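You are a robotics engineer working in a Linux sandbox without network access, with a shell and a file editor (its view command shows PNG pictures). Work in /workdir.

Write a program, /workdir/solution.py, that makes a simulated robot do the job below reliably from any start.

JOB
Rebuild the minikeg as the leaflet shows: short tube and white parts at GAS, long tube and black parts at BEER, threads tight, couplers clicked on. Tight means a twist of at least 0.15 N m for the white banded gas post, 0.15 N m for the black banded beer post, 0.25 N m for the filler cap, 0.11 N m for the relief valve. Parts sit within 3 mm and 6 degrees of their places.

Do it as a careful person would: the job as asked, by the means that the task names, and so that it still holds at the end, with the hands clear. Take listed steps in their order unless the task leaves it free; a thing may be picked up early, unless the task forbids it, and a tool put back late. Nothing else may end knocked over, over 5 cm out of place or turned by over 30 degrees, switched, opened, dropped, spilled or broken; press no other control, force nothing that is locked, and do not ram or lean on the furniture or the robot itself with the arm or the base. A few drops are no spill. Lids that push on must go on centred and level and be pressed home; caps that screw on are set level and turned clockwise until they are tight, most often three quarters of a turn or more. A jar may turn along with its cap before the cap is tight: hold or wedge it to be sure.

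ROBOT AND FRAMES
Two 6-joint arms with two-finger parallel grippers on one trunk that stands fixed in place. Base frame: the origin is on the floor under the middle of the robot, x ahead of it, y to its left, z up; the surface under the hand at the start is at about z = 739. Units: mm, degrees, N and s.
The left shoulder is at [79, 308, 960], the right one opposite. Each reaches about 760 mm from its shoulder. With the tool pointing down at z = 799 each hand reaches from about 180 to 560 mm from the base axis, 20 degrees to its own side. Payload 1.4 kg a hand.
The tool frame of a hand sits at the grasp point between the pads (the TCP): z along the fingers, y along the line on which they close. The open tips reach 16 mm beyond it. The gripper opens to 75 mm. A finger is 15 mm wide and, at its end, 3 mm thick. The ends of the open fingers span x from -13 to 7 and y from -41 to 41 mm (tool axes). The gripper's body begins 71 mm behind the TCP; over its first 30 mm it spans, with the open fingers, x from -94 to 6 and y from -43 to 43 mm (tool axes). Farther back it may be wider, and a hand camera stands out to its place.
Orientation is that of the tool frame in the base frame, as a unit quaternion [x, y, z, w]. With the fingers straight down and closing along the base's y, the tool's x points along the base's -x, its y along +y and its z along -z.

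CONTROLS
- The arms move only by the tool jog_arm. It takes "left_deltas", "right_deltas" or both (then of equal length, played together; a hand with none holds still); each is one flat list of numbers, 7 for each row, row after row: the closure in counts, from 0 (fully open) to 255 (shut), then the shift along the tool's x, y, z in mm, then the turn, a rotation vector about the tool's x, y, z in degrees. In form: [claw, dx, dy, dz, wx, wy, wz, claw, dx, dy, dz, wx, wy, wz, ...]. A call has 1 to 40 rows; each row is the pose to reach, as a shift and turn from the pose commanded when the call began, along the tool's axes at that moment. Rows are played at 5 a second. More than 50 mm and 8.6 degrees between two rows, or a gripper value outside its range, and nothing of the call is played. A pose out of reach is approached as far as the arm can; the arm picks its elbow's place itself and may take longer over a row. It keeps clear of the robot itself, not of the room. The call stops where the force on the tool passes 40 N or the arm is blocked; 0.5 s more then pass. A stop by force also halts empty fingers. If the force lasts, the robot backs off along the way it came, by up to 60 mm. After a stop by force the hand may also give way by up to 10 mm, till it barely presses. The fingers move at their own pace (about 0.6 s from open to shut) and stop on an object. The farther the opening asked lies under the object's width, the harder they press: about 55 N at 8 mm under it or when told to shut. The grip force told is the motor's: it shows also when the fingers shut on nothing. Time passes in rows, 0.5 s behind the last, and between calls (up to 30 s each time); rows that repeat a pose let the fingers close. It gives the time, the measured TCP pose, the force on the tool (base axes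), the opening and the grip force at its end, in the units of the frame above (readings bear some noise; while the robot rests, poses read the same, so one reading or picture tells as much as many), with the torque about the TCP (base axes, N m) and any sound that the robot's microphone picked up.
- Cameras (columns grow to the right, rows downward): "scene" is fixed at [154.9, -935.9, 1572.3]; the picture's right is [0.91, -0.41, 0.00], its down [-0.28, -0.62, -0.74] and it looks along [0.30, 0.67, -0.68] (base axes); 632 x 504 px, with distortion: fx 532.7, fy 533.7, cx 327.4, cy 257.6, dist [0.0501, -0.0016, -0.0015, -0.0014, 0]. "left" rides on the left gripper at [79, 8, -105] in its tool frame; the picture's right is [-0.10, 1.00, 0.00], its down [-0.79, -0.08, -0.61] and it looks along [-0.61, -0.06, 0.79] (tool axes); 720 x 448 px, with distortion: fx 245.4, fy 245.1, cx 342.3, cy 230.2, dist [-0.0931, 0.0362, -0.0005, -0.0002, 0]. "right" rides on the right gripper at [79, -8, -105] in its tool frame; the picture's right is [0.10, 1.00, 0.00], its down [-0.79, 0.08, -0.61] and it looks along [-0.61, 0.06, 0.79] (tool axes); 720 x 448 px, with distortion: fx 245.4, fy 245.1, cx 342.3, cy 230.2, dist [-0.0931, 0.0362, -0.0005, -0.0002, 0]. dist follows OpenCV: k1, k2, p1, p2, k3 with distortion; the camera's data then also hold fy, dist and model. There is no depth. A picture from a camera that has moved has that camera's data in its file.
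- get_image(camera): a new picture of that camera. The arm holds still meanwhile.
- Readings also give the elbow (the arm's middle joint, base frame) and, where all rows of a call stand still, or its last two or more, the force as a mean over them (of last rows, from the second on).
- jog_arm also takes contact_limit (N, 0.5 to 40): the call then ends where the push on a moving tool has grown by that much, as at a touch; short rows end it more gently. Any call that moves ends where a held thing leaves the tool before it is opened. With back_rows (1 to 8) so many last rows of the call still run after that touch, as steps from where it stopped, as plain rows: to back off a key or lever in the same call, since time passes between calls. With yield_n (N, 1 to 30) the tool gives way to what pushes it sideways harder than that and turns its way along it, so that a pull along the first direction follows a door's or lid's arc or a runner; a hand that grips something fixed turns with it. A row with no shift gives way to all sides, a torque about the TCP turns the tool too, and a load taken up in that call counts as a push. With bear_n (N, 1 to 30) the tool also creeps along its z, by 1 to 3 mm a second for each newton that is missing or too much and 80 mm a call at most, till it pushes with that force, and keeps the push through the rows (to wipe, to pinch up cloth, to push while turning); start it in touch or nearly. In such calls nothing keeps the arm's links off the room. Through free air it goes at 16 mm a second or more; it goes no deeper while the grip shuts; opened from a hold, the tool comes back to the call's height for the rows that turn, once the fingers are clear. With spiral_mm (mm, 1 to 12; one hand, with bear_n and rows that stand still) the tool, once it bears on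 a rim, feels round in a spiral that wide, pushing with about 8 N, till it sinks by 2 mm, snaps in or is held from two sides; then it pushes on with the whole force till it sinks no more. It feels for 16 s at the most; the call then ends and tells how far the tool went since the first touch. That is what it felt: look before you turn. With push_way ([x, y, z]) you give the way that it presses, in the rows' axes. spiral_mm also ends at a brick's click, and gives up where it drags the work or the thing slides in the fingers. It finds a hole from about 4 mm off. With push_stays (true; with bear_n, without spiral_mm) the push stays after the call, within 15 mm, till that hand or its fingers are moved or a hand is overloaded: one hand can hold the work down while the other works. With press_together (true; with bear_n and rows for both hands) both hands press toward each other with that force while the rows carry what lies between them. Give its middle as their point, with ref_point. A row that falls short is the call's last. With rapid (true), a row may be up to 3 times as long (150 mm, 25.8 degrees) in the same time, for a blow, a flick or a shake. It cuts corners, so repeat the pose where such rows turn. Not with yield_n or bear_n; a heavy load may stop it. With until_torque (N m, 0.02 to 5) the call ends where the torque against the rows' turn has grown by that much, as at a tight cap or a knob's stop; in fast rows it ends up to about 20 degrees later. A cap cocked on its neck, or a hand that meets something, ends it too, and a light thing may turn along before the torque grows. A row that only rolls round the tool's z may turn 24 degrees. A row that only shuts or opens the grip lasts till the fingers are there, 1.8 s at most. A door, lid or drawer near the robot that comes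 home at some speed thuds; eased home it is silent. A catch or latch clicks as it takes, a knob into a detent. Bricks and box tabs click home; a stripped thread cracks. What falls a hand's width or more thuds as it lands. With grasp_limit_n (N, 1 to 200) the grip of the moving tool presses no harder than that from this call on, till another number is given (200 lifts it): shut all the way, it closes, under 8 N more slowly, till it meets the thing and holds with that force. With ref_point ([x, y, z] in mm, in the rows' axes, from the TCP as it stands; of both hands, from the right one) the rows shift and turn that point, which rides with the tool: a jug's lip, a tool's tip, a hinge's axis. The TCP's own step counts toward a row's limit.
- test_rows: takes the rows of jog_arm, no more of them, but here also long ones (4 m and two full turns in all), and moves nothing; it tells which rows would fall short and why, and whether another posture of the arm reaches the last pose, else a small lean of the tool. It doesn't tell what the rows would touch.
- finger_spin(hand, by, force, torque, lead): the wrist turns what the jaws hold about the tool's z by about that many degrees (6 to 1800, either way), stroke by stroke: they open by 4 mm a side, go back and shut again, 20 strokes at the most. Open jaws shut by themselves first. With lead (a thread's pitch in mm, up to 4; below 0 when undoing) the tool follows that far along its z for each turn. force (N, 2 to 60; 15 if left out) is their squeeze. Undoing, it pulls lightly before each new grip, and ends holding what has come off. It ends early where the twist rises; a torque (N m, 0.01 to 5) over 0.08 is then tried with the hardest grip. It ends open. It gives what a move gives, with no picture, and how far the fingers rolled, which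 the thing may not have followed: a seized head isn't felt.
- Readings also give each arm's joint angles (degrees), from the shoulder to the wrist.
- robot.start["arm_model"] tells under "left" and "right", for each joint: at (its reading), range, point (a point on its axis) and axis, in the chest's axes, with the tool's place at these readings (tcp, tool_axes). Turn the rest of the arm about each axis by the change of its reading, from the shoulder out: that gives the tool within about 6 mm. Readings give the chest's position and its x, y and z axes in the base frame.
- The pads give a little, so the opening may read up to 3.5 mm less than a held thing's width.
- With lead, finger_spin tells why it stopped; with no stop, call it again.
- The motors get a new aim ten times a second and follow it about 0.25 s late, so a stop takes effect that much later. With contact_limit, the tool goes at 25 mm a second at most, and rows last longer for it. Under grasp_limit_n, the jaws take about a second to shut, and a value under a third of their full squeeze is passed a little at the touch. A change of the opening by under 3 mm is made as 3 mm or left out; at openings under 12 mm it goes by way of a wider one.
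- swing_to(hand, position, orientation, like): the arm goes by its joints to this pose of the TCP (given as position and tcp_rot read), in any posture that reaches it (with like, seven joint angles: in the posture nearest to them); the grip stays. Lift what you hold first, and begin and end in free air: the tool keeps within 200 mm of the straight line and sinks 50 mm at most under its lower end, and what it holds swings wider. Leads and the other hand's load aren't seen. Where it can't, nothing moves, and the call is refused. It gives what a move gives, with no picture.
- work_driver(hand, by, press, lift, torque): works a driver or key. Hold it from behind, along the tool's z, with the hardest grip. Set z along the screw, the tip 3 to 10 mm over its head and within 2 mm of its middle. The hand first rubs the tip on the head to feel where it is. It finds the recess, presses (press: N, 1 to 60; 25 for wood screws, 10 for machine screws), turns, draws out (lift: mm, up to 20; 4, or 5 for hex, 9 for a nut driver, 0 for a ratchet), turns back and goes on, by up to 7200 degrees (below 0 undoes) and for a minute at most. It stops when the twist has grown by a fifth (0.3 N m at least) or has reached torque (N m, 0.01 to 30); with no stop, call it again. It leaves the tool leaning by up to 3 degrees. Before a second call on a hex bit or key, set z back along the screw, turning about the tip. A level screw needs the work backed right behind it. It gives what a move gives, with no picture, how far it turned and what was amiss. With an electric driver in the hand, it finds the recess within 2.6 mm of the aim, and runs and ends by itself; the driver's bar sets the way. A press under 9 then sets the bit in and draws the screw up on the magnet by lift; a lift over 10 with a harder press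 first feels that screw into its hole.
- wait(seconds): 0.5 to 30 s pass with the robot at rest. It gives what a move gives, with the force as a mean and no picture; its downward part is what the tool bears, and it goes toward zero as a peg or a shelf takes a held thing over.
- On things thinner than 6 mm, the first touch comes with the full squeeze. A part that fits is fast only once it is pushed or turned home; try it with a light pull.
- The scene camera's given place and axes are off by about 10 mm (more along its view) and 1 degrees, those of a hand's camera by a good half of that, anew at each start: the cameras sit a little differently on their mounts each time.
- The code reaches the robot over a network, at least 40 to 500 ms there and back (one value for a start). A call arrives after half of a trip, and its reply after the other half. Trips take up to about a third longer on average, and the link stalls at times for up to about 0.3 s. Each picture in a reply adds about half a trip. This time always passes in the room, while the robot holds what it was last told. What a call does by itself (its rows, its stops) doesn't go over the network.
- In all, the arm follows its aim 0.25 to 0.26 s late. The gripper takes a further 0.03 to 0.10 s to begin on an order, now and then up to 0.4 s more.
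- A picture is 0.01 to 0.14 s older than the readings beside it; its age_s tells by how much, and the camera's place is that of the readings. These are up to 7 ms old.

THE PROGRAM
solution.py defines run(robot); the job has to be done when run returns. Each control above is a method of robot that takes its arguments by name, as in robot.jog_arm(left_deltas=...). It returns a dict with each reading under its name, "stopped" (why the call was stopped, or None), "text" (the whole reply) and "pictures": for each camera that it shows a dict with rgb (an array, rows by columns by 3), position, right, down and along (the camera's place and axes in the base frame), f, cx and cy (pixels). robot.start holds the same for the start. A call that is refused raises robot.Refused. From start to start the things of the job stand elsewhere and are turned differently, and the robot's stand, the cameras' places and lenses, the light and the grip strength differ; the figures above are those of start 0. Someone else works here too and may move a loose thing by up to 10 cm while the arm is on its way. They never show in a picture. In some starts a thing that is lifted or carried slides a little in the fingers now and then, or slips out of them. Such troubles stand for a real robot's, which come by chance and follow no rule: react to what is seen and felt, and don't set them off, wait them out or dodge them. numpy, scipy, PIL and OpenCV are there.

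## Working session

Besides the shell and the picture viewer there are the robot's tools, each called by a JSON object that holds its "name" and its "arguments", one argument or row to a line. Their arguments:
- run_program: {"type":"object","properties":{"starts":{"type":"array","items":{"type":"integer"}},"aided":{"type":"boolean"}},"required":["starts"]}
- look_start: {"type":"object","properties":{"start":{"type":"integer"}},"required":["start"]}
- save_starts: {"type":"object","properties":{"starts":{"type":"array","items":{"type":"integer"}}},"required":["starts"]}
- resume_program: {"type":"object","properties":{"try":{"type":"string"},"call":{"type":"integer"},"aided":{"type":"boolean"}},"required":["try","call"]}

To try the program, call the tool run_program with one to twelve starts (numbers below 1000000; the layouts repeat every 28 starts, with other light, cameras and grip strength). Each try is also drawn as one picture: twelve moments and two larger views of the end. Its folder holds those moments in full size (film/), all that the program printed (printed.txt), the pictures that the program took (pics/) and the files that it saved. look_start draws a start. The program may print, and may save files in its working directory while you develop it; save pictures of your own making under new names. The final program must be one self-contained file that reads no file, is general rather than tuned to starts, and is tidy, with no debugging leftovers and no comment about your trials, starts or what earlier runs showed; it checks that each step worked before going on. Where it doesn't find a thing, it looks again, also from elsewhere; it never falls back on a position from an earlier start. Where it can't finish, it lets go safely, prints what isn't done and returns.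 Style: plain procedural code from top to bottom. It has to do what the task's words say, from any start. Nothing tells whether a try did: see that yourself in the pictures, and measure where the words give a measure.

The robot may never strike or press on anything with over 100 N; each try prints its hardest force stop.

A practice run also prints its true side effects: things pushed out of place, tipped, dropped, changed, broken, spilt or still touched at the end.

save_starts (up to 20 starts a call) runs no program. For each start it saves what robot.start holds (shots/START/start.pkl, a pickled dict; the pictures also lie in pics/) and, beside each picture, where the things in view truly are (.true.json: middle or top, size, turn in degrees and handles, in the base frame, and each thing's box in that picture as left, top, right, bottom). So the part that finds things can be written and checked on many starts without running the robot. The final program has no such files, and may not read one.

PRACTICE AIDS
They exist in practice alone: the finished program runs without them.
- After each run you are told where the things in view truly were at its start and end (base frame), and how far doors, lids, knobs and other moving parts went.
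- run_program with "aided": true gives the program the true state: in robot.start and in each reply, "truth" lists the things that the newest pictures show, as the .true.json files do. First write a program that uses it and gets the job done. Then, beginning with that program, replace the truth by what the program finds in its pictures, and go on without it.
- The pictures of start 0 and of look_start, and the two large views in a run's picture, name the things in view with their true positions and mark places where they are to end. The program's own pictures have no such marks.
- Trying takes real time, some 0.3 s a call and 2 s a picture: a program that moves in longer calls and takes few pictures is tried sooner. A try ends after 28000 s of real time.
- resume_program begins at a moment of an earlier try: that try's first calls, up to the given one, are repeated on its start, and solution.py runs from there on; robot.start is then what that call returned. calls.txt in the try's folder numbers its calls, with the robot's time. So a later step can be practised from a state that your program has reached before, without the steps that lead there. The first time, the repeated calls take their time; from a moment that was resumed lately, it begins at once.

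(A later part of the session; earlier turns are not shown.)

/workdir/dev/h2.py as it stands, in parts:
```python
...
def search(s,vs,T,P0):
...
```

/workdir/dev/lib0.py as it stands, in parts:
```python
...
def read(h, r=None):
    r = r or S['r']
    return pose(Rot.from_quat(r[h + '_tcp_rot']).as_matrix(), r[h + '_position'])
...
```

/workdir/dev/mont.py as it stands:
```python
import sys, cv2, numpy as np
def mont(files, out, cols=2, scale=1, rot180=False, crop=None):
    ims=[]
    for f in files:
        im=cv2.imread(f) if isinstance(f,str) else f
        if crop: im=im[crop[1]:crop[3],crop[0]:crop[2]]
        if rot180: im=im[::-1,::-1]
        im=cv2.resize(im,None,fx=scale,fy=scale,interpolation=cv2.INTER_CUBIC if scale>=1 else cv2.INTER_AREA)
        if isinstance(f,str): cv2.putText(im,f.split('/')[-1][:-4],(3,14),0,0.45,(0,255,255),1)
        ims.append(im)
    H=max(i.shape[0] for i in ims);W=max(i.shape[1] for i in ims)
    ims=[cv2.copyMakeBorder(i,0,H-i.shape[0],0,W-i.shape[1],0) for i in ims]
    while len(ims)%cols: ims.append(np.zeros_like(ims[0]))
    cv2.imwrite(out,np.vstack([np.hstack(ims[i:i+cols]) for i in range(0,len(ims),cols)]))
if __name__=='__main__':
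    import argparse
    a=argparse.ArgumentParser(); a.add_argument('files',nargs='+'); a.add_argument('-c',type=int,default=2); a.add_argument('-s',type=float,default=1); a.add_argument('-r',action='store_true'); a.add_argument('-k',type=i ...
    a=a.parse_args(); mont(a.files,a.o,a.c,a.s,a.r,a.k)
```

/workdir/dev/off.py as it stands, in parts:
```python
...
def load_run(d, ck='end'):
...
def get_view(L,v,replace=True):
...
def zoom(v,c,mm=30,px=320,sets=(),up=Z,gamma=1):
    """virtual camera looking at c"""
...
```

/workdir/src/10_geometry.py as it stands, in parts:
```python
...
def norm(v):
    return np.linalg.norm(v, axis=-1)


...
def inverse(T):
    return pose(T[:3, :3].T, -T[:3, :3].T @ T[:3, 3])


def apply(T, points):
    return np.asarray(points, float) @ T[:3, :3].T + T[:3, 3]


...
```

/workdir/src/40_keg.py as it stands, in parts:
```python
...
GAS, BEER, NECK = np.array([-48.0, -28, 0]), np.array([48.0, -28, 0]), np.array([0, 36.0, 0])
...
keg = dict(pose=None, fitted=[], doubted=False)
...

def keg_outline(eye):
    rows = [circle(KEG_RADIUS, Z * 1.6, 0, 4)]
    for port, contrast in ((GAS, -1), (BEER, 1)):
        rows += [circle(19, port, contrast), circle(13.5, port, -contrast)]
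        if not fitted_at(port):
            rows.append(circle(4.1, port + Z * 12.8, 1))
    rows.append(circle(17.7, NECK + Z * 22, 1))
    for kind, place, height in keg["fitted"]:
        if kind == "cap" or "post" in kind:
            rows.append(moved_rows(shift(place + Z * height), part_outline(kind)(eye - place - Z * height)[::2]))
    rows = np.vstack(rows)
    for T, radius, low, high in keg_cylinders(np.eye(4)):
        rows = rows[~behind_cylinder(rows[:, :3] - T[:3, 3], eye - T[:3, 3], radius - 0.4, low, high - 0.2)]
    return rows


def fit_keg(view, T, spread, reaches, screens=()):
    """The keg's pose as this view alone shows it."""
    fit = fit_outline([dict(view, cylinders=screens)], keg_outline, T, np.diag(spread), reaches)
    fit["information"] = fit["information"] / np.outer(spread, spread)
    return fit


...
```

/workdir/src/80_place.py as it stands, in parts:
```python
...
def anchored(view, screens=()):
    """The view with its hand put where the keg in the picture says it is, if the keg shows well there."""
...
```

{"name": "run_program", "arguments": {
  "starts": [23,24,66,47,103],
  "aided": true
}}

```text
start 23: the program ran to its end; ended at 1591 s after 973 calls; force stops 0; side effects: none; picture: runs/047_start23/film.png
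truly, at the start (base frame, mm): minikeg middle [486.0, -141.0, 817.0], turned 6.0 degrees; short gas tube middle [537.0, 16.0, 767.0], turned 4.0 degrees; poppet valve middle [322.0, 33.0, 754.0], turned -23.0 degrees; long beer tube middle [642.0, 149.0, 812.0], turned -114.0 degrees; poppet valve middle [310.0, 153.0, 754.0], turned 175.0 degrees; sealing ring middle [404.0, -329.0, 745.0], turned -2.0 degrees; white banded gas post middle [661.0, -119.0, 753.0], turned 59.0 degrees; gas coupler middle [623.0, -291.0, 754.0], turned -57.0 degrees; black banded beer post middle [302.0, -123.0, 753.0], turned 140.0 degrees; beer coupler middle [476.0, -406.0, 754.0], turned 130.0 degrees; filler cap middle [322.0, -495.0, 755.0], turned 90.0 degrees; relief valve middle [548.0, -291.0, 751.0], turned 40.0 degrees; parts block middle [483.0, 79.0, 750.0], turned -93.0 degrees; tube rack middle [629.0, 120.0, 759.0], turned -114.0 degrees
truly, at the end (base frame, mm): minikeg middle [485.0, -140.0, 817.0], turned 5.0 degrees; long beer tube middle [710.0, -206.0, 746.0], turned -104.0 degrees; sealing ring middle [482.0, -104.0, 875.0], turned 124.0 degrees; white banded gas post middle [440.0, -172.0, 892.0], turned -24.0 degrees; gas coupler middle [440.0, -172.0, 925.0], turned 114.0 degrees; black banded beer post middle [535.0, -164.0, 892.0], turned -103.0 degrees; beer coupler middle [535.0, -164.0, 925.0], turned -97.0 degrees; filler cap middle [482.0, -104.0, 893.0], turned 172.0 degrees; relief valve middle [482.0, -104.0, 914.0], turned 14.0 degrees
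The keg is rebuilt.
cpu 208 real 2451 calls 973 MB 377

start 24: the program ran to its end; ended at 1580 s after 839 calls; force stops 0; side effects: none; picture: runs/047_start24/film.png
truly, at the start (base frame, mm): minikeg middle [380.0, 20.0, 817.0], turned 49.0 degrees; short gas tube middle [292.0, 205.0, 767.0], turned -67.0 degrees; poppet valve middle [526.0, 46.0, 754.0], turned 27.0 degrees; long beer tube middle [510.0, 283.0, 812.0], turned -119.0 degrees; poppet valve middle [389.0, 338.0, 754.0], turned 46.0 degrees; sealing ring middle [426.0, -279.0, 745.0], turned 116.0 degrees; white banded gas post middle [471.0, 432.0, 753.0], turned 95.0 degrees; gas coupler middle [473.0, -140.0, 754.0], turned 39.0 degrees; black banded beer post middle [627.0, 28.0, 753.0], turned -73.0 degrees; beer coupler middle [530.0, -282.0, 754.0], turned -17.0 degrees; filler cap middle [294.0, -212.0, 755.0], turned -98.0 degrees; relief valve middle [225.0, 312.0, 751.0], turned 62.0 degrees; parts block middle [392.0, 236.0, 750.0], turned -86.0 degrees; tube rack middle [494.0, 255.0, 759.0], turned -119.0 degrees
truly, at the end (base frame, mm): minikeg middle [380.0, 21.0, 817.0], turned 47.0 degrees; sealing ring middle [354.0, 45.0, 875.0], turned -123.0 degrees; white banded gas post middle [368.0, -33.0, 892.0], turned -157.0 degrees; gas coupler middle [368.0, -33.0, 926.0], turned -59.0 degrees; black banded beer post middle [433.0, 37.0, 892.0], turned 68.0 degrees; beer coupler middle [433.0, 37.0, 926.0], turned -76.0 degrees; filler cap middle [354.0, 45.0, 893.0], turned 140.0 degrees; relief valve middle [354.0, 45.0, 914.0], turned -55.0 degrees; parts block middle [392.0, 236.0, 750.0], turned -86.0 degrees; tube rack middle [494.0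, 255.0, 759.0], turned -119.0 degrees
Setback: the gas coupler sits too high
The keg is rebuilt.
cpu 311 real 2578 calls 839 MB 406

start 66: the program ran to its end; ended at 2269 s after 823 calls; force stops 0; side effects: none; picture: runs/047_start66/film.png
truly, at the start (base frame, mm): minikeg middle [530.0, -9.0, 824.0], turned 162.0 degrees; short gas tube middle [679.0, 139.0, 774.0], turned -124.0 degrees; poppet valve middle [509.0, 137.0, 761.0], turned -98.0 degrees; long beer tube middle [561.0, 272.0, 819.0], turned -96.0 degrees; poppet valve middle [275.0, 68.0, 761.0], turned -22.0 degrees; sealing ring middle [300.0, -255.0, 752.0], turned -26.0 degrees; white banded gas post middle [361.0, 193.0, 760.0], turned 0.0 degrees; gas coupler middle [465.0, -240.0, 761.0], turned -20.0 degrees; black banded beer post middle [269.0, 8.0, 760.0], turned 115.0 degrees; beer coupler middle [557.0, -295.0, 761.0], turned -164.0 degrees; filler cap middle [365.0, -58.0, 762.0], turned 117.0 degrees; relief valve middle [426.0, 253.0, 758.0], turned -124.0 degrees; parts block middle [471.0, 241.0, 757.0], turned -96.0 degrees; tube rack middle [557.0, 241.0, 766.0], turned -96.0 degrees
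truly, at the end (base frame, mm): minikeg middle [530.0, -9.0, 824.0], turned 162.0 degrees; short gas tube middle [585.0, 3.0, 868.0], turned -148.0 degrees; poppet valve middle [493.0, 32.0, 900.0], turned -136.0 degrees; long beer tube middle [493.0, 32.0, 829.0], turned -138.0 degrees; poppet valve middle [585.0, 2.0, 900.0], turned 45.0 degrees; sealing ring middle [300.0, -255.0, 752.0], turned -26.0 degrees; white banded gas post middle [360.0, 56.0, 760.0], turned -11.0 degrees; gas coupler middle [465.0, -240.0, 761.0], turned -20.0 degrees; black banded beer post middle [269.0, 8.0, 760.0], turned 115.0 degrees; beer coupler middle [557.0, -295.0, 761.0], turned -164.0 degrees; filler cap middle [365.0, -58.0, 762.0], turned 117.0 degrees; parts block middle [471.0, 241.0, 757.0], turned -96.0 degrees
Setback: the gas post slipped out
Setback: no way to take the gas post
Setback: the gas post slipped out
Setback: the part doesn't lie as it seemed to
Setback: the gas post slipped out
Setback: no way to take the gas post
Giving up: no way to take the gas post
Not done: gas post, beer post, ring, cap, valve, gas coupler, beer coupler
cpu 939 real 2728 calls 823 MB 412

start 47: the program ran to its end; ended at 1955 s after 890 calls; force stops 0; side effects: none; picture: runs/047_start47/film.png
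truly, at the start (base frame, mm): minikeg middle [341.0, -3.0, 812.0], turned 20.0 degrees; short gas tube middle [498.0, 231.0, 762.0], turned 129.0 degrees; poppet valve middle [293.0, 302.0, 749.0], turned -144.0 degrees; long beer tube middle [617.0, 276.0, 807.0], turned -117.0 degrees; poppet valve middle [379.0, 356.0, 749.0], turned 174.0 degrees; sealing ring middle [497.0, -186.0, 740.0], turned 32.0 degrees; white banded gas post middle [502.0, 19.0, 748.0], turned 146.0 degrees; gas coupler middle [533.0, -275.0, 749.0], turned -142.0 degrees; black banded beer post middle [547.0, 82.0, 748.0], turned 0.0 degrees; beer coupler middle [437.0, -362.0, 749.0], turned 83.0 degrees; filler cap middle [357.0, -173.0, 750.0], turned 6.0 degrees; relief valve middle [547.0, -57.0, 746.0], turned 10.0 degrees; parts block middle [434.0, 216.0, 745.0], turned -90.0 degrees; tube rack middle [603.0, 248.0, 754.0], turned -117.0 degrees
truly, at the end (base frame, mm): minikeg middle [341.0, -2.0, 812.0], turned 20.0 degrees; sealing ring middle [329.0, 32.0, 870.0], turned 63.0 degrees; black banded beer post middle [396.0, -12.0, 887.0], turned 47.0 degrees; beer coupler middle [396.0, -12.0, 920.0], turned -76.0 degrees; filler cap middle [329.0, 32.0, 888.0], turned -14.0 degrees; relief valve middle [329.0, 32.0, 909.0], turned 43.0 degrees; parts block middle [434.0, 216.0, 745.0], turned -90.0 degrees
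Setback: the part doesn't lie as it seemed to
Setback: the valve doesn't go into its place
The keg is rebuilt.
cpu 356 real 3187 calls 890 MB 399

start 103: the program ran to its end; ended at 1671 s after 919 calls; force stops 0; side effects: none; picture: runs/047_start103/film.png
truly, at the start (base frame, mm): minikeg middle [391.0, 47.0, 822.0], turned 20.0 degrees; short gas tube middle [549.0, 281.0, 772.0], turned 129.0 degrees; poppet valve middle [343.0, 352.0, 760.0], turned -144.0 degrees; long beer tube middle [668.0, 326.0, 817.0], turned -117.0 degrees; poppet valve middle [429.0, 405.0, 760.0], turned 174.0 degrees; sealing ring middle [547.0, -137.0, 750.0], turned 32.0 degrees; white banded gas post middle [552.0, 69.0, 759.0], turned 146.0 degrees; gas coupler middle [584.0, -225.0, 760.0], turned -142.0 degrees; black banded beer post middle [597.0, 131.0, 759.0], turned 0.0 degrees; beer coupler middle [487.0, -312.0, 760.0], turned 83.0 degrees; filler cap middle [407.0, -123.0, 760.0], turned 6.0 degrees; relief valve middle [598.0, -8.0, 757.0], turned 10.0 degrees; parts block middle [484.0, 266.0, 755.0], turned -90.0 degrees
truly, at the end (base frame, mm): minikeg middle [392.0, 50.0, 822.0], turned 14.0 degrees; sealing ring middle [384.0, 84.0, 880.0], turned 33.0 degrees; white banded gas post middle [353.0, 11.0, 897.0], turned 141.0 degrees; gas coupler middle [353.0, 11.0, 931.0], turned -61.0 degrees; black banded beer post middle [446.0, 34.0, 897.0], turned -41.0 degrees; beer coupler middle [446.0, 34.0, 931.0], turned -75.0 degrees; filler cap middle [384.0, 84.0, 898.0], turned 42.0 degrees; relief valve middle [384.0, 84.0, 919.0], turned -147.0 degrees; parts block middle [484.0, 266.0, 755.0], turned -90.0 degrees
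Setback: the part doesn't lie as it seemed to
Setback: out of reach for the right arm
Setback: the part doesn't lie as it seemed to
The keg is rebuilt.
cpu 334 real 2703 calls 919 MB 405
```

```bash
cd /workdir && cat dev/n.sh; grep -n CHECKPOINT runs/047_start23/notes.txt | head -8; awk '/CHECKPOINT short tube/,/CHECKPOINT long tube/' runs/047_start23/notes.txt | cut -c1-220
```

```text
#!/bin/bash
# n.sh run from to [exclude-regex]
awk -v a=$2 -v b=$3 '$1>=a && $1<=b' /workdir/runs/$1/notes.txt | grep -Ev "${4:-ZZZZ}" | sed -E 's/\["(left|right) joints allow[^]]*\]"\]?//; s/ +/ /g; s/\[ /[/g; s/ None//; s/ \[\]//; s/array//g; s/np.float64//g; s/^ ?([0-9]+) [0-9.]+/\1/' | cut -c1-${W:-130}
7:  60   74.2 CHECKPOINT survey
31:  87  144.3 CHECKPOINT in short tube
32:  87  144.3 CHECKPOINT short tube
96: 198  307.5 CHECKPOINT in long tube
98: 210  325.8 CHECKPOINT long tube
121: 240  372.7 CHECKPOINT in gas poppet
122: 240  372.7 CHECKPOINT gas poppet
145: 272  420.8 CHECKPOINT in beer poppet
  87  144.3 CHECKPOINT short tube
  87  144.3 PLAN long tube (None, np.int64(0), inf) ('left', array([64., -0., -2., -0.,  0.,  0.]), np.float64(6.7))
  91  152.1 pick fit long tube 52.36 [-0.62 -0.84  0.21 -0.09 -0.   -0.  ]
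  94  155.1 pick fit long tube 89.94 [ 0.64  0.31  0.49  0.05 -0.29  0.  ]
  95  157.7 pick miss 0.87
  96  159.1 at grasp [-0.14  0.76  0.38 -0.07  0.18 -0.09] width 12.20
 102  171.1 PLAN long tube ('right', array([-42,   0]), np.float64(6.7)) ('right', array([-42,   0]), np.float64(6.7))
 106  179.9 pick fit long tube 40.63 [ 0.11  0.39 -0.44 -0.    0.37  0.03]
 109  184.5 pick fit long tube 37.37 [-0.71 -1.79  0.42 -0.   -0.08  0.36]
 112  189.0 pick miss 0.87
 113  190.2 at grasp [ 1.55  0.43  0.3  -0.33 -0.4  -0.23] width 6.00
 119  203.8   anchor left 0.69 277 [-0.21 -0.69  1.39 -0.19 -0.06 -0.1 ]
 120  203.8   anchor right 0.55 235 [-1.04 -0.44 -1.19 -0.17  0.13 -0.04]
 120  203.8 held fit 98.59 [-0.96  0.24  0.03 -0.05 -0.98 -0.12]
 120  203.8   versus long tube end [ 48.8  -29.85  26.87] tilt 1/1 err [ 0.67 -1.34 -0.15]
 124  208.0   anchor left 0.71 273 [-0.59 -0.58  1.25 -0.11 -0.07 -0.12]
 125  208.0   anchor right 0.57 231 [-0.92 -0.21 -1.26 -0.14 -0.02 -0.15]
 125  208.0 held fit 96.87 [-0.46  0.01  0.27 -0.23 -0.52 -0.15]
 125  208.0   versus long tube end [ 48.11 -28.89  15.46] tilt 1/0 err [ 0.66 -1.7  -0.55]
 129  213.6 lower 5 tip [ 3.16  4.75 12.02] axis [-1.08 -0.39] F [4.4, -1.2, 3.1] w 6.00 None []
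 130  213.6   anchor left 0.71 271 [-0.56 -0.61  1.17 -0.11 -0.08 -0.11]
 131  213.6   anchor right 0.58 230 [-1.69  0.7  -2.18 -0.02 -0.01 -0.02]
 131  213.6 held fit 82.94 [ 1.03  0.04 -1.73 -0.25 -0.93 -0.27]
 131  213.6   versus long tube end [ 51.87 -26.67  14.94] tilt 1/1 err [ 1.73 -2.61  0.92]
 133  225.4 felt tip [-4.28  5.9   3.89] axis [ 1.   -0.99] F [5.5, -1.5, 0.5] w 6.00 None []
 134  225.4   anchor left 0.71 268 [-0.57 -0.76  1.18 -0.14 -0.03 -0.1 ]
 135  225.4   anchor right 0.53 231 [-1.22  1.19 -0.63 -0.08 -0.06  0.17]
 135  225.4 held fit 100.68 [ 0.31  0.09 -0.36 -0.09  0.32 -0.11]
 135  225.4   versus long tube end [ 43.66 -22.25   2.84] tilt 2/3 err [ 1.49 -3.11  1.82]
 142  239.3   anchor left 0.81 272 [ 0.05  0.51  1.72  0.02 -0.23 -0.01]
 143  239.3   anchor right 0.54 233 [-3.87  3.07 -4.99  0.09 -0.82 -3.55]
 143  239.3 held fit 42.22 [-1.48  0.15  3.77 -0.09  2.36 -0.14]
 143  239.3   versus long tube end [ 54.02 -19.69  29.42] tilt 2/2 err [7.51 1.84 1.38]
 151  247.2   anchor left 0.83 270 [ 0.05  0.45  1.36  0.01 -0.26  0.  ]
 152  247.2   anchor right 0.55 241 [-3.45  1.83 -4.64  0.05 -1.05 -3.99]
 152  247.2 held fit 41.56 [-0.1   0.07 -0.09 -0.3  -0.63 -0.1 ]
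 152  247.2   versus long tube end [ 49.13 -29.45  17.97] tilt 1/1 err [ 8.29  1.14 -0.05]
 161  257.6 lower 5 tip [ 5.15  3.97 13.69] axis [-1.85 -0.37] F [4.0, -1.3, 3.1] w 6.20 None []
 162  257.6   anchor left 0.79 267 [ 0.12  0.41  1.29  0.07 -0.23  0.01]
 163  257.6   anchor right 0.54 234 [-3.57  1.82 -5.12  0.17 -1.06 -3.95]
 163  257.6 held fit 36.54 [-0.67  0.01  1.03  0.27 -0.52  0.46]
 163  257.6   versus long tube end [ 51.71 -24.25  12.71] tilt 1/1 err [ 7.99  2.38 -1.3 ]
 165  269.2 felt tip [ 6.66  3.33 11.52] axis [-1.52 -0.31] F [5.3, -0.9, 1.4] w 6.20 None []
 166  269.2   anchor left 0.82 267 [ 0.08  0.41  1.33  0.07 -0.26 -0.01]
 167  269.2   anchor right 0.53 236 [-3.83  2.97 -3.84  0.31 -1.38 -3.96]
 167  269.2 held fit 33.77 [ 0.24 -0.09 -0.82 -0.14 -0.07 -0.37]
 167  269.2   versus long tube end [ 55.55 -26.22  10.67] tilt 2/2 err [ 8.5   1.62 -0.36]
 174  283.3   anchor left 0.62 281 [-4.75 -0.34  1.61  0.18 -0.96 -0.3 ]
 175  283.3   anchor right 0.51 224 [-0.95  0.47 -1.33 -0.01 -0.07 -0.06]
 175  283.3 held fit 100.10 [-2.93  0.8   4.13 -0.39 -3.42  0.05]
 175  283.3   versus long tube end [ 43.57 -34.57  24.25] tilt 3/0 err [ 2.3  -3.68 -6.85]
 181  289.4   anchor left 0.60 278 [-4.86 -0.65  1.39  0.18 -1.03 -0.29]
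 182  289.4   anchor right 0.54 225 [-1.15  0.11 -1.52 -0.23 -0.07 -0.1 ]
 182  289.4 held fit 86.53 [-0.27  0.2   0.34 -0.44 -0.63 -0.51]
 182  289.4   versus long tube end [ 49.31 -29.04  18.58] tilt 1/3 err [ 3.1  -4.04 -7.43]
 191  299.9 lower 5 tip [-0.83  0.25  6.  ] axis [0.03 0.73] F [1.5, -0.7, 2.1] w 6.20 None []
 192  299.9   anchor left 0.60 277 [-4.97 -0.6   1.43  0.17 -0.89 -0.29]
 193  299.9   anchor right 0.55 226 [-1.09  0.51 -1.23 -0.18 -0.13 -0.09]
 193  299.9 held fit 98.81 [ 0.05 -0.18 -0.85 -0.23 -0.18 -0.2 ]
 193  299.9   versus long tube end [ 47.26 -29.15   6.34] tilt 1/3 err [ 3.34 -4.26 -7.67]
 194  304.6 lower -72 tip [ 12.14  30.49 -10.29] axis [-5.07 -8.58] F [0.0, -1.4, 13.5] w 6.20 None []
 197  307.5   anchor left 0.62 274 [-5.25 -0.42  2.36 -0.27 -0.05 -0.02]
 198  307.5   anchor right 0.60 267 [-1.64  1.56 -0.49 -0.03 -0.05  0.24]
 198  307.5 inspect long tube 5/-116.3 9/17.1
 198  307.5 CHECKPOINT in long tube
 210  325.8 RELOCATE [ 0.53  0.06  0.02 -0.19 -0.15 -0.06]
 210  325.8 CHECKPOINT long tube
```

```bash
cd /workdir && awk '/CHECKPOINT beer poppet/,/CHECKPOINT end/' runs/047_start66/notes.txt | grep -v "anchor\|box" | cut -c1-200 | head -90; grep MAP runs/047_start66/notes.txt
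```

```text
 201  406.3 CHECKPOINT beer poppet
 201  406.3 PLAN gas post (None, np.int64(0), inf) ('left', array([94., -7.,  0., -1., -1., -0.]), np.float64(41.5))
 205  426.6 pick fit gas post 34.13 [-0.35  1.03 -0.32 -0.   -1.06 -0.51]
 208  432.3 pick fit gas post 28.86 [ 1.27  0.35 -0.28 -0.    0.29  0.38]
 211  438.4 pick miss 0.97
 212  439.8 at grasp [-0.94  0.23  0.48  0.1  -0.17 -0.22] width 24.80
 213  442.6 TROUBLE the gas post slipped out
 231  475.3 LID gas post 6 -86.22
 265  552.3 survey 16 [] []
 265  552.3 PLAN gas post (None, np.int64(0), inf) ('left', array([86., -2.,  0., -0.,  0.,  1.]), np.float64(42.0))
 269  588.1 pick fit gas post 57.83 [ 1.39  0.28 -0.68 -0.   -2.97  1.59]
 272  592.4 pick fit gas post 54.72 [ 0.43  0.52 -0.54 -0.    1.13 -0.26]
 275  598.5 pick miss 1.01
 276  599.8 at grasp [-0.39  0.11 -1.15  0.04 -0.07 -0.  ] width 24.10
 282  613.8 PLAN gas post (None, np.int64(0), inf) ('right', array([-64.,   4.,   1.,   0.,  -1.,   0.]), np.float64(41.5))
 286  648.8 pick fit gas post 37.70 [-0.37  5.07 -4.5  -0.   11.81 -0.62]
 289  653.2 pick fit gas post 50.39 [-0.84  0.78 -0.63 -0.   -1.66 -0.1 ]
 290  656.7 pick miss 0.63
 291  658.0 at grasp [ 1.58 -0.27  0.22  0.03  0.16 -0.1 ] width 24.40
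 297  671.6 PLAN gas post (None, np.int64(0), inf) ('left', array([-66.,  -5.,   1.,  -1.,  -1.,  -1.]), np.float64(41.5))
 301  708.3 pick fit gas post 44.34 [ 0.87 -0.88 -0.33 -0.   10.89  0.56]
 304  712.6 pick fit gas post 55.19 [ 0.28 -1.28 -0.4   0.   -0.16  0.52]
 306  717.4 pick miss 0.78
 307  718.8 at grasp [ 0.55  0.4   0.52  0.1  -0.05 -0.12] width 24.40
 313  731.6 PLAN gas post (None, np.int64(0), inf) ('left', array([-55.,  -4.,   0.,  -0.,   2.,   0.]), np.float64(41.5))
 316  749.5 pick fit gas post 62.35 [ 3.32  4.25 -0.43  0.   10.58 -6.31]
 319  753.5 pick fit gas post 62.89 [-0.63  0.13  0.02  0.    0.17 -0.26]
 320  757.1 pick miss 0.78
 321  758.5 at grasp [ 0.9  -0.31  0.64  0.13 -0.05  0.04] width 24.10
 327  772.1 PLAN gas post (None, np.int64(0), inf) ('right', array([-57.,  -5.,  -1.,  -1.,   1.,  -0.]), np.float64(41.5))
 331  806.5 pick fit gas post 47.08 [-1.22  3.24 -1.1   0.   -0.1  -1.4 ]
 334  810.8 pick fit gas post 48.32 [-0.63 -1.65 -1.19 -0.    0.32  0.38]
 337  816.9 pick miss 1.13
 338  818.3 at grasp [ 0.44 -0.9   0.38  0.08  0.31 -0.13] width 24.10
 344  830.7 PLAN gas post (None, np.int64(0), inf) ('right', array([-62.,   2.,   2.,  -0.,  -0.,  -1.]), np.float64(41.5))
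 347  860.7 pick fit gas post 33.10 [ 3.35 -0.56 -1.31  0.    9.31 -2.95]
 350  865.1 pick fit gas post 41.50 [-0.83  0.56 -0.55 -0.    0.4   0.52]
 356  875.0 pick miss 0.48
 357  876.4 at grasp [-0.88  0.27  0.6  -0.43 -0.52  0.06] width 24.10
 363  888.5 TROUBLE no way to take the gas post
 381  920.1 LID gas post 6 -79.97
 415 1002.5 survey 16 [] [[360.  57. 760.]]
 416 1027.4 survey 16 [] [[360.  57. 760.]]
 416 1027.4 PLAN gas post (None, np.int64(0), inf) ('right', array([-67.,   4.,  -0.,   0.,   0.,   0.]), np.float64(42.0))
 419 1063.0 pick fit gas post 28.35 [ 1.06  0.62 -0.61  0.    8.95 -0.36]
 422 1067.5 pick fit gas post 35.65 [-0.96 -0.2  -0.47 -0.    0.23 -0.37]
 423 1071.1 pick miss 0.76
 424 1072.4 at grasp [ 0.81  0.6  -0.03 -0.24 -0.   -0.08] width 24.10
 430 1084.8 PLAN gas post (None, np.int64(0), inf) ('right', array([-67.,   7.,   2.,  -0.,  -2.,   0.]), np.float64(41.5))
 433 1117.3 pick fit gas post 57.61 [-2.7  -0.5  -2.46 -0.    0.2   1.25]
 436 1121.8 pick fit gas post 63.19 [-1.07  0.48 -0.61 -0.   -0.33 -0.33]
 440 1129.2 pick miss 0.86
 441 1131.0 at grasp [ 0.85 -0.2   0.28  0.04  0.05  0.27] width 24.10
 447 1142.9 PLAN gas post (None, np.int64(0), inf) ('right', array([-64.,   4.,   2.,   1.,   0.,  -1.]), np.float64(41.5))
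 450 1174.0 pick fit gas post 43.91 [-0.97 -2.94 -1.2   0.    0.21  0.16]
 453 1178.3 pick fit gas post 63.75 [-1.53 -0.45 -0.58 -0.   -0.29  0.09]
 455 1183.2 pick miss 0.45
 456 1184.5 at grasp [ 0.35  0.29 -0.06  0.15  0.02  0.07] width 24.40
 457 1187.3 TROUBLE the gas post slipped out
 475 1218.7 LID gas post 6 -94.48
 509 1297.3 survey 16 [] [[371.  40. 760.]]
 510 1323.3 survey 16 ['gas post'] [[ 374.   38.  757.]
 [ 564. -288.  799.]
 [ 422.  284.  799.]
 [ 212. -606.  799.]
 [ 452. -240.  799.]
 [ 346.  -42.  799.]]
 566 1442.1 survey 42 [] []
 566 1442.1 PLAN gas post (None, np.int64(0), inf) ('left', array([88.,  5.,  2.,  0.,  1., -0.]), np.float64(41.5))
 570 1480.3 pick fit gas post 26.55 [ 0.64  3.28 -0.67  0.    7.74  3.56]
 573 1484.6 pick fit gas post 18.68 [ 0.73  0.28 -0.86 -0.   -0.08  0.3 ]
 578 1493.3 pick miss 0.98
 579 1494.6 at grasp [-0.12  0.4  -1.46 -0.21  0.22 -0.12] width 24.10
 585 1507.1 PLAN gas post (None, np.int64(0), inf) ('right', array([-75.,   5.,   1.,   0.,   0.,  -0.]), np.float64(41.8))
 589 1538.7 pick fit gas post 33.01 [-1.79 -1.23 -0.16  0.   -0.79  1.15]
 592 1543.2 pick fit gas post 48.31 [-0.76 -0.17 -0.45  0.    0.07  0.03]
 595 1549.5 pick miss 0.84
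 596 1550.8 at grasp [-0.62 -0.55 -0.18  0.19 -0.16  0.06] width 24.10
 602 1563.7 PLAN gas post (None, np.int64(0), inf) ('right', array([-59.,   7.,  -0.,  -0.,   1.,  -0.]), np.float64(41.5))
 605 1593.7 pick fit gas post 42.67 [ 1.13 -2.92 -1.3  -0.    9.54  1.57]
 608 1598.0 pick fit gas post 50.07 [-1.23  0.22 -0.36 -0.    0.46 -0.34]
 611 1604.3 pick miss 0.49
 612 1605.6 at grasp [ 0.32 -0.19 -0.25 -0.47  0.19  0.28] width 24.40
 618 1618.1 PLAN gas post (None, np.int64(0), inf) ('left', array([117.,  -3.,  -2.,   0.,  -0.,   0.]), np.float64(41.5))
 622 1650.5 pick fit gas post 24.93 [  3.08 -13.52  -0.85  -0.     8.48  12.92]
 623 1652.8 TROUBLE the part doesn't lie as it seemed to
 628 1660.8 PLAN gas post (None, np.int64(0), inf) ('left', array([118.,  -8.,   0.,  -0.,   0.,   0.]), np.float64(42.0))
 631 1688.8 pick fit gas post 33.22 [ 1.43 -0.14 -1.01 -0.   -0.12  0.07]
 634 1692.8 pick fit gas post 40.52 [ 1.4  -0.56 -0.82  0.    0.44  0.17]
 635 1696.4 pick miss 0.83
  64  115.8 MAP ring 4 cap 3 beer co 2 gas cou 2 valve 2 beer po 2 gas pos 2 long tu 3 short t 2 gas pop 2 beer po 2
```

```bash
cd /workdir && cat dev/off.py dev/vf.py dev/p2.py; head -8 runs/047_start23/notes.txt | cut -c1-200; grep anchor runs/047_start23/notes.txt | awk '{print $1,$4,$5,$6}' | tr '\n' ';' | cut -c1-2500
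```

```text
import glob,pickle,sys,time,json,os
sys.path.insert(0,'/workdir/dev')
for _f in sorted(glob.glob('/workdir/src/*.py')): exec(compile(open(_f).read(),_f,'exec'))
from mont import mont
np.set_printoptions(precision=2,suppress=True,linewidth=170)
def overlay(view,sets,centre=None,half=60,scale=4,gamma=1):
    im=view['rgb'][...,::-1]
    im=(255*(np.clip(im,0,255)/255)**gamma).astype(np.uint8)
    if centre is None: u0=v0=0
    else:
        c=pixels(view,centre); u0,v0=int(np.clip(c[0],0,im.shape[1]))-half,int(np.clip(c[1],0,im.shape[0]))-half
        im=cv2.copyMakeBorder(im,half,half,half,half,0)[v0+half:v0+3*half,u0+half:u0+3*half]
    im=cv2.resize(im,None,fx=scale,fy=scale,interpolation=cv2.INTER_CUBIC)
    for P,col in zip(sets,[(0,255,0),(0,0,255),(255,255,0),(255,0,255)]*9):
        for u,v in np.clip((pixels(view,P)-[u0,v0]+.5)*scale-.5,-99,9999): cv2.circle(im,(int(round(u)),int(round(v))),0 if scale<2 else 1,col,-1)
    return im[::-1,::-1].copy() if view['name']!='scene' else im
def start_truth(s):
    th={}
    for c in ('scene','left','right'):
        for t in json.load(open(f'/workdir/shots/{s}/pics/000_{c}.true.json'))['things']: th[t['name'],tuple(t['centre'])]=t
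    return list(th.values())
def load_run(d, ck='end'):
    d=d if os.path.isdir(d) else '/workdir/runs/'+d
    L=pickle.load(open(d+'/log.pkl','rb'))
    n,st=pickle.load(open(d+'/ck_%s.pkl'%ck,'rb'))
    for k,v in st.items():
        if k in globals():
            g=globals()[k]; g.clear(); (g.update if isinstance(g,dict) else g.extend)(v)
    robot_link['readings']=[c['r'] for c in L['calls'] if c['n']<=n and 'clock' in c['r']][-1]
    L['dir']=d
    fs=sorted(glob.glob(d+'/pics/*.png'),key=lambda f:int(os.path.basename(f).split('_')[0]))
    for v,f in zip(L['views'][::-1],fs[::-1]): v['file']=f; assert v['name'] in f
    return L
def get_view(L,v,replace=True):
    if isinstance(v,int): v=[x for x in L['views'] if x['n']==v][0]
    f=v['file']
    v=dict(v,rgb=cv2.imread(f)[...,::-1].copy())
    v['brightness']=float(np.median(v['rgb'][::8,::8]))
    if not replace: errors.update(v['errors']); keg.update(v['keg'])
    place_view(v)
    if keg['pose'] is not None: v['cylinders']=keg_cylinders(keg['pose'])
    return v
def run_truth(L):
    th={}
    for c in L['calls']:
        for t in c['r'].get('truth') or []: th[t['name'],tuple(t['centre'])]=t
    return list(th.values())
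def truth_frame(th):
    k=[t for t in th if t['name']=='minikeg'][0]
    return keg['pose']@inverse(pose(rz(k['yaw']),np.array(k['centre'])+[0,0,LID_HEIGHT-75]))
KIND={'short gas tube':'short tube','long beer tube':'long tube','poppet valve':'poppet','white banded gas post':'gas post','black banded beer post':'beer post','sealing ring':'ring','filler cap':'cap','relief valve':'valve','gas coupler':'gas coupler','beer coupler':'beer coupler'}
def truth_pose(t,F,yaw=None):
    R=rz(t['yaw'] if yaw is None else yaw)@ry(t['tilt'])
    return F@pose(R,t['centre'])@shift(-Z*length_of(KIND[t['name']])/2)
def note(*a): pass
def outline_pts(v,kind,T):
    P=apply(T,part_outline(kind)(apply(inverse(T),v['camera'][:3,3]))[:,:3]); return P[visible(v,P)]
def zoom(v,c,mm=30,px=320,sets=(),up=Z,gamma=1):
    """virtual camera looking at c"""
    e=v['camera'][:3,3]; f=unit(c-e); r=unit(np.cross(f,up)); d=np.cross(f,r)
    g=np.linspace(-mm,mm,px); P=c+g[None,:,None]*r+g[:,None,None]*d
    im=sample(v['rgb'],pixels(v,P),cv2.INTER_CUBIC)[...,::-1]
    im=(255*(np.clip(im,0,255)/255)**gamma).astype(np.uint8).copy()
    for Q,col in zip(sets,[(0,255,0),(0,0,255),(255,255,0),(255,0,255)]*9):
        w=np.asarray(Q).reshape(-1,3)-e; w=w*(norm(c-e)/(w@f))[:,None]
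        for a,b in np.clip((np.c_[w@r,w@d]+mm)/(2*mm)*(px-1),-9,9999): cv2.circle(im,(int(round(a)),int(round(b))),1 if px/mm>7 else 0,col,-1)
    cv2.putText(im,str(v.get('n','')),(2,12),0,.45,(0,255,255),1)
    return im
# show logged fits: vf.py run mm n n n
exec(open('/workdir/dev/off.py').read())
L=load_run(sys.argv[1]); mm=float(sys.argv[2]); ims=[]
for n in map(int,sys.argv[3:]):
    fs=[f for f in L['fits'] if f['n']==n]; f=max(fs,key=lambda f:f['fit']['match']); k=f['kind']; T=f['fit']['pose']
    for m,cam in f['views']:
        v=dict(get_view(L,m,False),camera=cam)
        ims.append(zoom(v,middle_of(k,T),mm,400,[outline_pts(v,k,T)[::2]],gamma=.8))
        print(m,[(t['centre'],t['yaw'],t['tilt']) for t in v['truth'] or [] if KIND.get(t['name'])==k],middle_of(k,T),f['fit']['match'])
mont(ims,'tmp/a.png',4)
exec(open('/workdir/dev/off.py').read())
base=dict(obstacles)
GOAL={'short tube':(GAS,15),'long tube':(BEER,15),'poppet':(GAS,17),'poppet2':(BEER,17),'gas post':(GAS,15),'beer post':(BEER,15),'ring':(NECK,23),'cap':(NECK,23),'valve':(NECK,36),'gas coupler':(GAS,41),'beer coupler':(BEER,41)}
FIT={'gas post':('gas post',GAS,0),'beer post':('beer post',BEER,0),'poppet':('poppet',GAS,10.5),'poppet2':('poppet',BEER,10.5),'cap':('cap',NECK,8.5),'valve':('valve',NECK,28.5),'gas coupler':('gas coupler',GAS,21)}
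def setup(s):
    th=start_truth(s); k=[t for t in th if t['name']=='minikeg'][0]
    st=pickle.load(open(f'shots/{s}/start.pkl','rb')); take_readings(st)
    keg['pose']=pose(rz(k['yaw']),np.array(k['centre'])+[0,0,53]); keg['fitted']=[]
    obstacles.clear(); obstacles.update(base); parts.clear(); del obstacles['unseen'],obstacles['back wall']; room['corner']=shift((130,590,bench_z()))
    obstacles['bench']=(shift((500,0,bench_z()-100)),(900,1500,100))
    for t in th:
        if t['name'] in KIND: k=KIND[t['name']]; put_down_on_map(k+('2' if k in parts else ''),k,truth_pose(t,np.eye(4)))
        elif t['name']!='minikeg': obstacles[t['name']]=(pose(rz(t['yaw']),t['centre']),np.array(t['size'])/2)
if __name__=='__main__':
  for s in eval(sys.argv[1]):
    setup(s); out=[]; t=time.time()
    for name,(place,mouth) in GOAL.items():
        if name not in parts: continue
        o=''
        try:
          for k in range(3):
            plan=plan_move(name,parts[name]['pose'],on_keg(place,mouth))
            if plan['cost']<12: break
            plan=plan_detour(name,on_keg(place,mouth)); o+='D%s%.0f'%(plan['hand'][0],plan['style'][0]); o+='[%.0f]'%clearance(plan['hand'],joints_for(plan['hand'],plan['tool']),surroundings(plan['hand'],('bench',name),False),plan['opening']); put_down_on_map(name,parts[name]['kind'],plan['goal'])
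          o+='%s%s/%.0f'%(plan['hand'][0],plan['style'][0],plan['cost'])
        except KeyError: o+='FAIL'
        out.append(o); del obstacles[name]
        if name in FIT: keg['fitted'].append(FIT[name])
    print(s,'%.0fs'%(time.time()-t),' '.join(out),flush=True)
  60   74.2 platform 0.28 746 [ 9.32  0.   -1.28  0.    0.   -0.4 ]
  60   74.2 room -5.00 260.00 500.00
  60   74.2 box [150. 210.   1.] 0.66
  60   74.2 box [25. 70.  9.] 0.63
  60   74.2 box [30. 60. 18.] 0.44
  60   74.2 survey 27 [] []
  60   74.2 CHECKPOINT survey
  60   74.2 MAP cap 2 ring 1 beer co 2 beer po 3 gas pos 3 valve 2 gas cou 2 long tu 2 short t 2 gas pop 3 beer po 2
75 left 0.80 319;76 right 0.80 311;78 left 0.80 316;79 right 0.82 305;81 left 0.81 312;82 right 0.81 283;86 left 0.82 312;87 right 0.83 310;119 left 0.69 277;120 right 0.55 235;124 left 0.71 273;125 right 0.57 231;130 left 0.71 271;131 right 0.58 230;134 left 0.71 268;135 right 0.53 231;142 left 0.81 272;143 right 0.54 233;151 left 0.83 270;152 right 0.55 241;162 left 0.79 267;163 right 0.54 234;166 left 0.82 267;167 right 0.53 236;174 left 0.62 281;175 right 0.51 224;181 left 0.60 278;182 right 0.54 225;192 left 0.60 277;193 right 0.55 226;197 left 0.62 274;198 right 0.60 267;225 left 0.71 118;226 right 0.81 299;229 left 0.68 118;230 right 0.81 282;235 left 0.67 118;236 right 0.80 276;239 left 0.68 118;240 right 0.80 301;256 left 0.64 253;257 right 0.78 223;261 left 0.66 253;262 right 0.77 218;267 left 0.64 251;268 right 0.77 217;271 left 0.64 253;272 right 0.83 197;322 left 0.55 202;323 right 0.76 233;326 left 0.59 184;327 right 0.76 231;332 left 0.60 179;333 right 0.74 229;337 left 0.66 178;338 right 0.68 243;427 left 0.00 0;428 right 0.78 270;444 left 0.62 321;445 right 0.61 353;453 left 0.63 308;454 right 0.57 348;457 left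 0.61 278;458 right 0.59 349;461 left 0.62 303;462 right 0.61 375;543 left 0.00 0;544 right 0.70 396;561 left 0.66 360;562 right 0.53 448;565 left 0.64 370;566 right 0.53 441;570 left 0.63 365;571 right 0.50 442;574 left 0.68 471;575 right 0.57 523;591 left 0.58 367;592 right 0.60 439;595 left 0.60 333;596 right 0.60 438;603 left 0.60 313;604 right 0.59 437;607 left 0.60 381;608 right 0.61 446;701 left 0.00 0;702 right 0.55 449;733 left 0.57 420;734 right 0.57 527;736 left 0.57 385;737 right 0.58 537;747 left 0.58 356;748 right 0.57 531;751 left 0.58 411;752 right 0.60 548;846 left 0.00 0;847 right 0.58 497;883 left 0.55 387;884 right 0.56 417;888 left 0.57 353;889 right 0.57 419;895 left 0.57 342;896 right 0.59 412;900 left 0.57 315;901 right 0.59 365;914 left 0.00 0;915 right 0.67 404;930 left 0.50 375;931 right 0.56 295;933 left 0.51 342;934 right 0.57 282;940 left 0.50 339;941 right 0.58 300;944 left 0.50 332;945 right 0.61 289;949 left 0.51 298;950 right 0.59 297;967 left 0.00 0;968 right 0.65 262;
```

```bash
cd /workdir && cat > dev/k1.py <<'EOF'
exec(open('/workdir/dev/off.py').read())
L=load_run(sys.argv[1]); ims=[]
for n in map(int,sys.argv[2:]):
    v=get_view(L,n,False); a=anchored(v)
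    P=apply(keg['pose'],keg_outline(apply(inverse(keg['pose']),v['camera'][:3,3]))[:,:3])
    ims.append(zoom(a,keg['pose'][:3,3],105,520,[P],gamma=.8))
mont(ims,'tmp/a.png',3)
EOF
python3 dev/k1.py 047_start23 76 119 120 143 174 175
```

```text
(no output)
```

View /workdir/tmp/a.png

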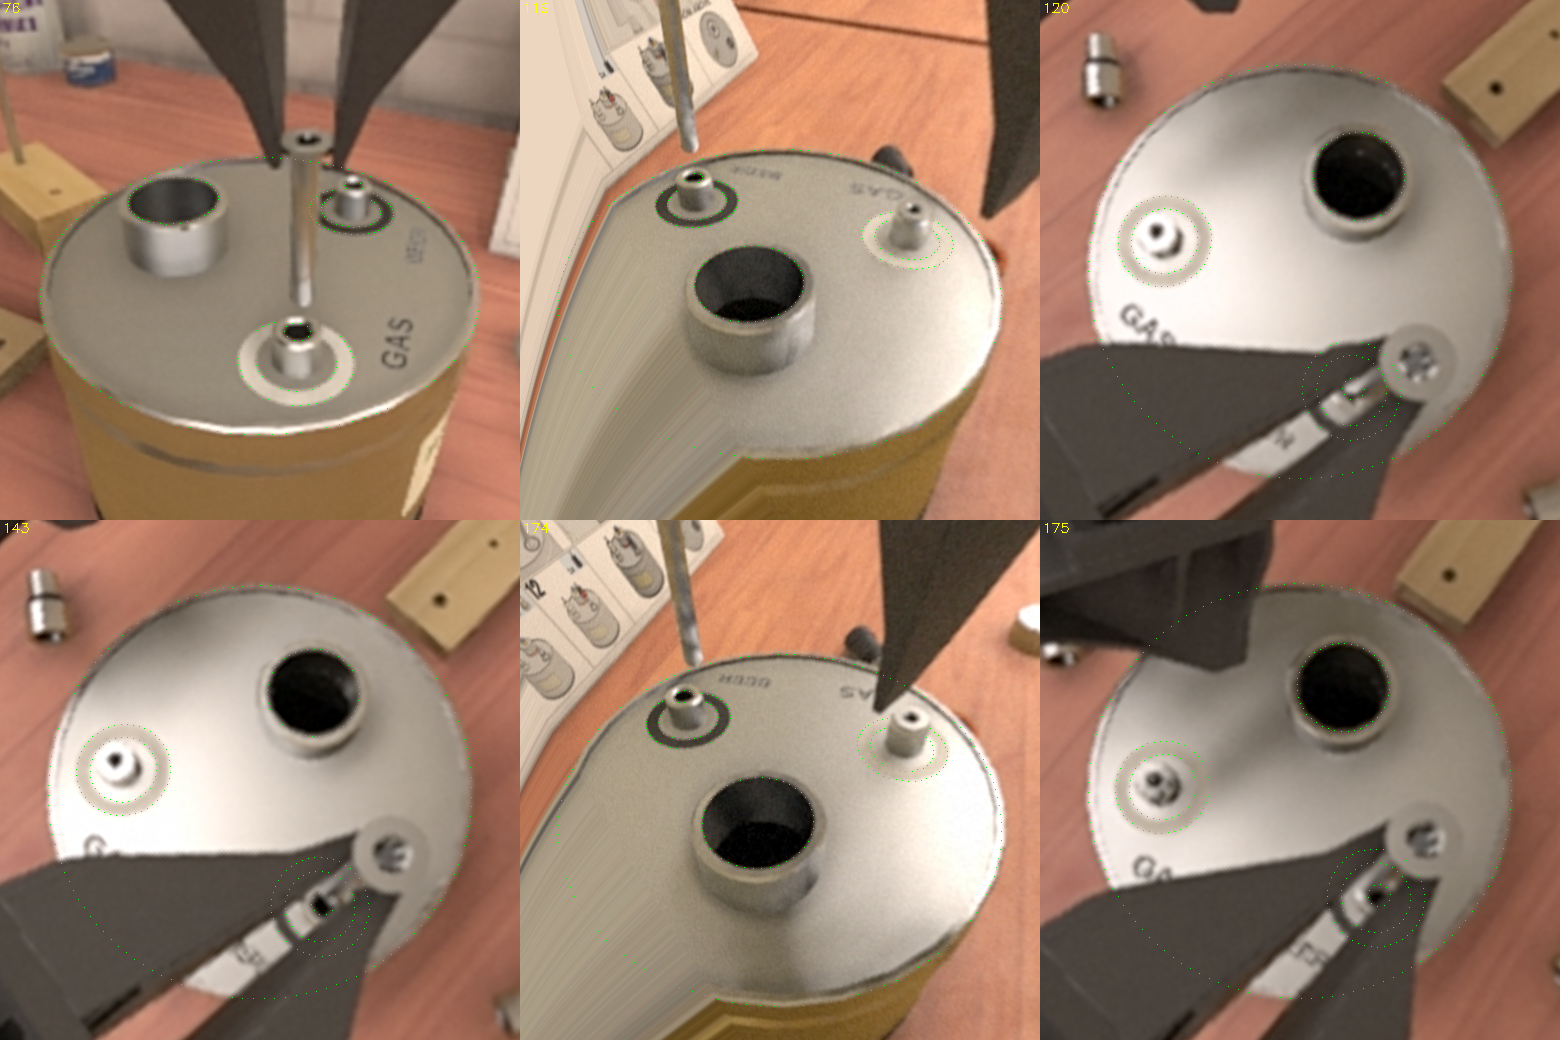

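```bash
cd /workdir && cat > dev/lw.py <<'EOF'
import glob,re,sys,numpy as np
rows={}
for f in sorted(glob.glob('/workdir/runs/0[34][0-9]_*/notes.txt')):
    if int(f.split('/')[-2][:3])<36: continue
    L=open(f).read().split('\n'); kind=None; last=None; out=[]
    for l in L:
        m=re.search(r'PLAN (\w+ ?[a-z]*)',l)
        if m: kind=m.group(1).strip()
        m=re.search(r'lower (-?\d+) tip \[(.*?)\] axis \[(.*?)\] F \[(.*?)\]',l)
        if m: last=(int(m.group(1)),np.array(m.group(2).split(),float),m.group(4))
        m=re.search(r'inspect (.*tube) (.*)',l)
        if m and last: rows.setdefault(m.group(1),[]).append('%s:%.0f,%.0f|%s'%(f.split('/')[-2][1:].replace('_start','.'),np.hypot(*last[1][:2]),last[1][2]-last[0],' '.join(x.split('/')[0] for x in m.group(2).split())))
for k,v in rows.items(): print(k,'  '.join(v))
EOF
python3 dev/lw.py; cat dev/km.py
```

```text
short tube 37.0:1,1|31 -32  37.1:0,3|23 -33  37.10:1,-1|17 -29  37.11:1,-3|16 -30  37.12:0,1|14 -32  37.13:0,2|20 -33  37.14:0,-1|12 -31  37.9:1,-0|11 -44  38.15:0,2|5 -36  38.16:4,7|22 -42  38.17:1,-2|11 -25  38.18:1,-1|13 -27  38.20:1,-0|6 -36  38.21:1,-2|25 -38  38.22:0,0|18 -27  40.19:0,-2|17 -34  40.24:1,1|0 -20  40.25:1,-3|20 -34  40.26:1,-3|10 -24  40.27:0,2|2 -24  40.5:1,-3|16 -32  40.8:0,2|16 -27  47.103:1,0|7 -23  47.23:1,-0|14 -35  47.24:1,-1|13 -23  47.47:1,0|10 -31  47.66:1,1|10 -17
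long tube 37.0:0,2|18 -26  37.1:1,1|16 -35  37.10:2,-2|23 -48  37.11:1,4|14 -62  37.12:1,-4|9 -48  37.13:0,2|0 -58  37.14:1,0|15 -38  37.9:0,-0|30 -33  38.15:1,2|21 -35  38.16:1,1|5 -61  38.17:1,1|12 -34  38.18:0,0|6 -45  38.20:1,-2|16 -38  38.21:1,3|10 -73  38.22:1,-0|24 -36  40.19:1,1|12 -39  40.24:1,1|14 -29  40.25:2,-0|10 -35  40.26:1,1|14 -33  40.27:1,-1|8 -24  40.5:1,-0|32 -26  40.8:0,1|22 -23  47.103:1,-0|16 -41  47.23:33,62|5 9  47.24:0,-0|10 -31  47.47:1,1|22 -40  47.66:0,1|15 -38
import pickle,sys,numpy as np
for run in sys.argv[1:]:
    L=pickle.load(open('/workdir/runs/%s/log.pkl'%run,'rb'))
    ck=[(int(l.split()[0]),l.split('CHECKPOINT ')[1].strip()) for l in open('/workdir/runs/%s/notes.txt'%run) if 'CHECKPOINT' in l]
    ks=[(c['n'],np.r_[t['centre'][:2],t['yaw']]) for c in L['calls'] for t in c['r'].get('truth') or [] if t['name']=='minikeg']
    last=ks[0][1]; o=[]
    for n,tag in ck:
        k=[x for m,x in ks if m<=n][-1]
        if np.abs(k-last).max()>0: o.append('%s:%d,%d,%d°'%(tag,*(k-last)))
        last=k
    print(run,*o,sep=' | ')
```

```bash
cd /workdir && cat > dev/k2.py <<'EOF'
exec(open('/workdir/dev/off.py').read())
import inspect as I
old=keg_outline
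src=open('src/40_keg.py').read(); a=src.index('def keg_outline'); b=src.index('def fit_keg')
exec(src[a:b].replace('(GAS, -1)','(GAS, 0)')); new=keg_outline
for run in sys.argv[1:]:
    L=load_run(run); ns=[int(l.split()[0]) for l in open('runs/%s/notes.txt'%run) if 'anchor' in l and int(l.split()[5])>50][:60]
    res=[]
    for n in ns:
        v=get_view(L,n,False); row=[]
        for keg_outline in (old,new):
            got=[]
            def note(*a): got.append(a)
            anchored(v); g=got[-1]; row+= [g[2],norm(g[4][:2]),abs(g[4][5])]
        res.append(row)
    res=np.array(res); print(run,len(res),'old',res[:,:3].mean(0),res[:,1:3].max(0),'new',res[:,3:].mean(0),res[:,4:].max(0),flush=True)
EOF
python3 dev/k2.py 047_start23 047_start24 047_start47 047_start66 040_start5 040_start8 040_start25 040_start26 040_start27 038_start15 038_start16 038_start17 038_start20
```

```text
047_start23 60 old [0.68 2.09 0.25] [7.95 4.  ] new [0.76 1.96 0.13] [6.95 0.39]
047_start24 60 old [0.68 1.04 0.15] [2.43 0.63] new [0.7  1.06 0.14] [3.42 0.54]
047_start47 60 old [0.7  1.52 0.22] [8.45 1.43] new [0.73 1.48 0.17] [8.43 1.44]
047_start66 56 old [0.8  0.87 0.11] [2.61 0.33] new [0.8  0.88 0.1 ] [2.61 0.33]
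040_start5 60 old [0.75 0.84 0.11] [2.   0.36] new [0.76 0.84 0.11] [2.  0.3]
040_start8 60 old [0.72 0.95 0.15] [2.64 0.6 ] new [0.74 0.84 0.15] [2.13 0.6 ]
040_start25 60 old [0.72 1.04 0.17] [2.82 0.55] new [0.74 1.05 0.17] [2.9 0.6]
040_start26 60 old [0.75 1.31 0.22] [5.09 0.77] new [0.76 1.24 0.22] [2.9  0.75]
040_start27 60 old [0.76 0.95 0.16] [2.23 0.58] new [0.77 0.89 0.13] [2.01 0.35]
038_start15 60 old [0.7  0.89 0.21] [3.68 0.64] new [0.71 0.8  0.18] [2.85 0.54]
038_start16 60 old [0.68 0.89 0.13] [2.26 0.58] new [0.71 0.88 0.14] [2.25 0.53]
038_start17 60 old [0.76 0.7  0.1 ] [2.72 0.27] new [0.77 0.71 0.1 ] [2.9  0.32]
038_start20 60 old [0.77 0.81 0.13] [2.27 0.55] new [0.77 0.81 0.13] [2.27 0.54]
```

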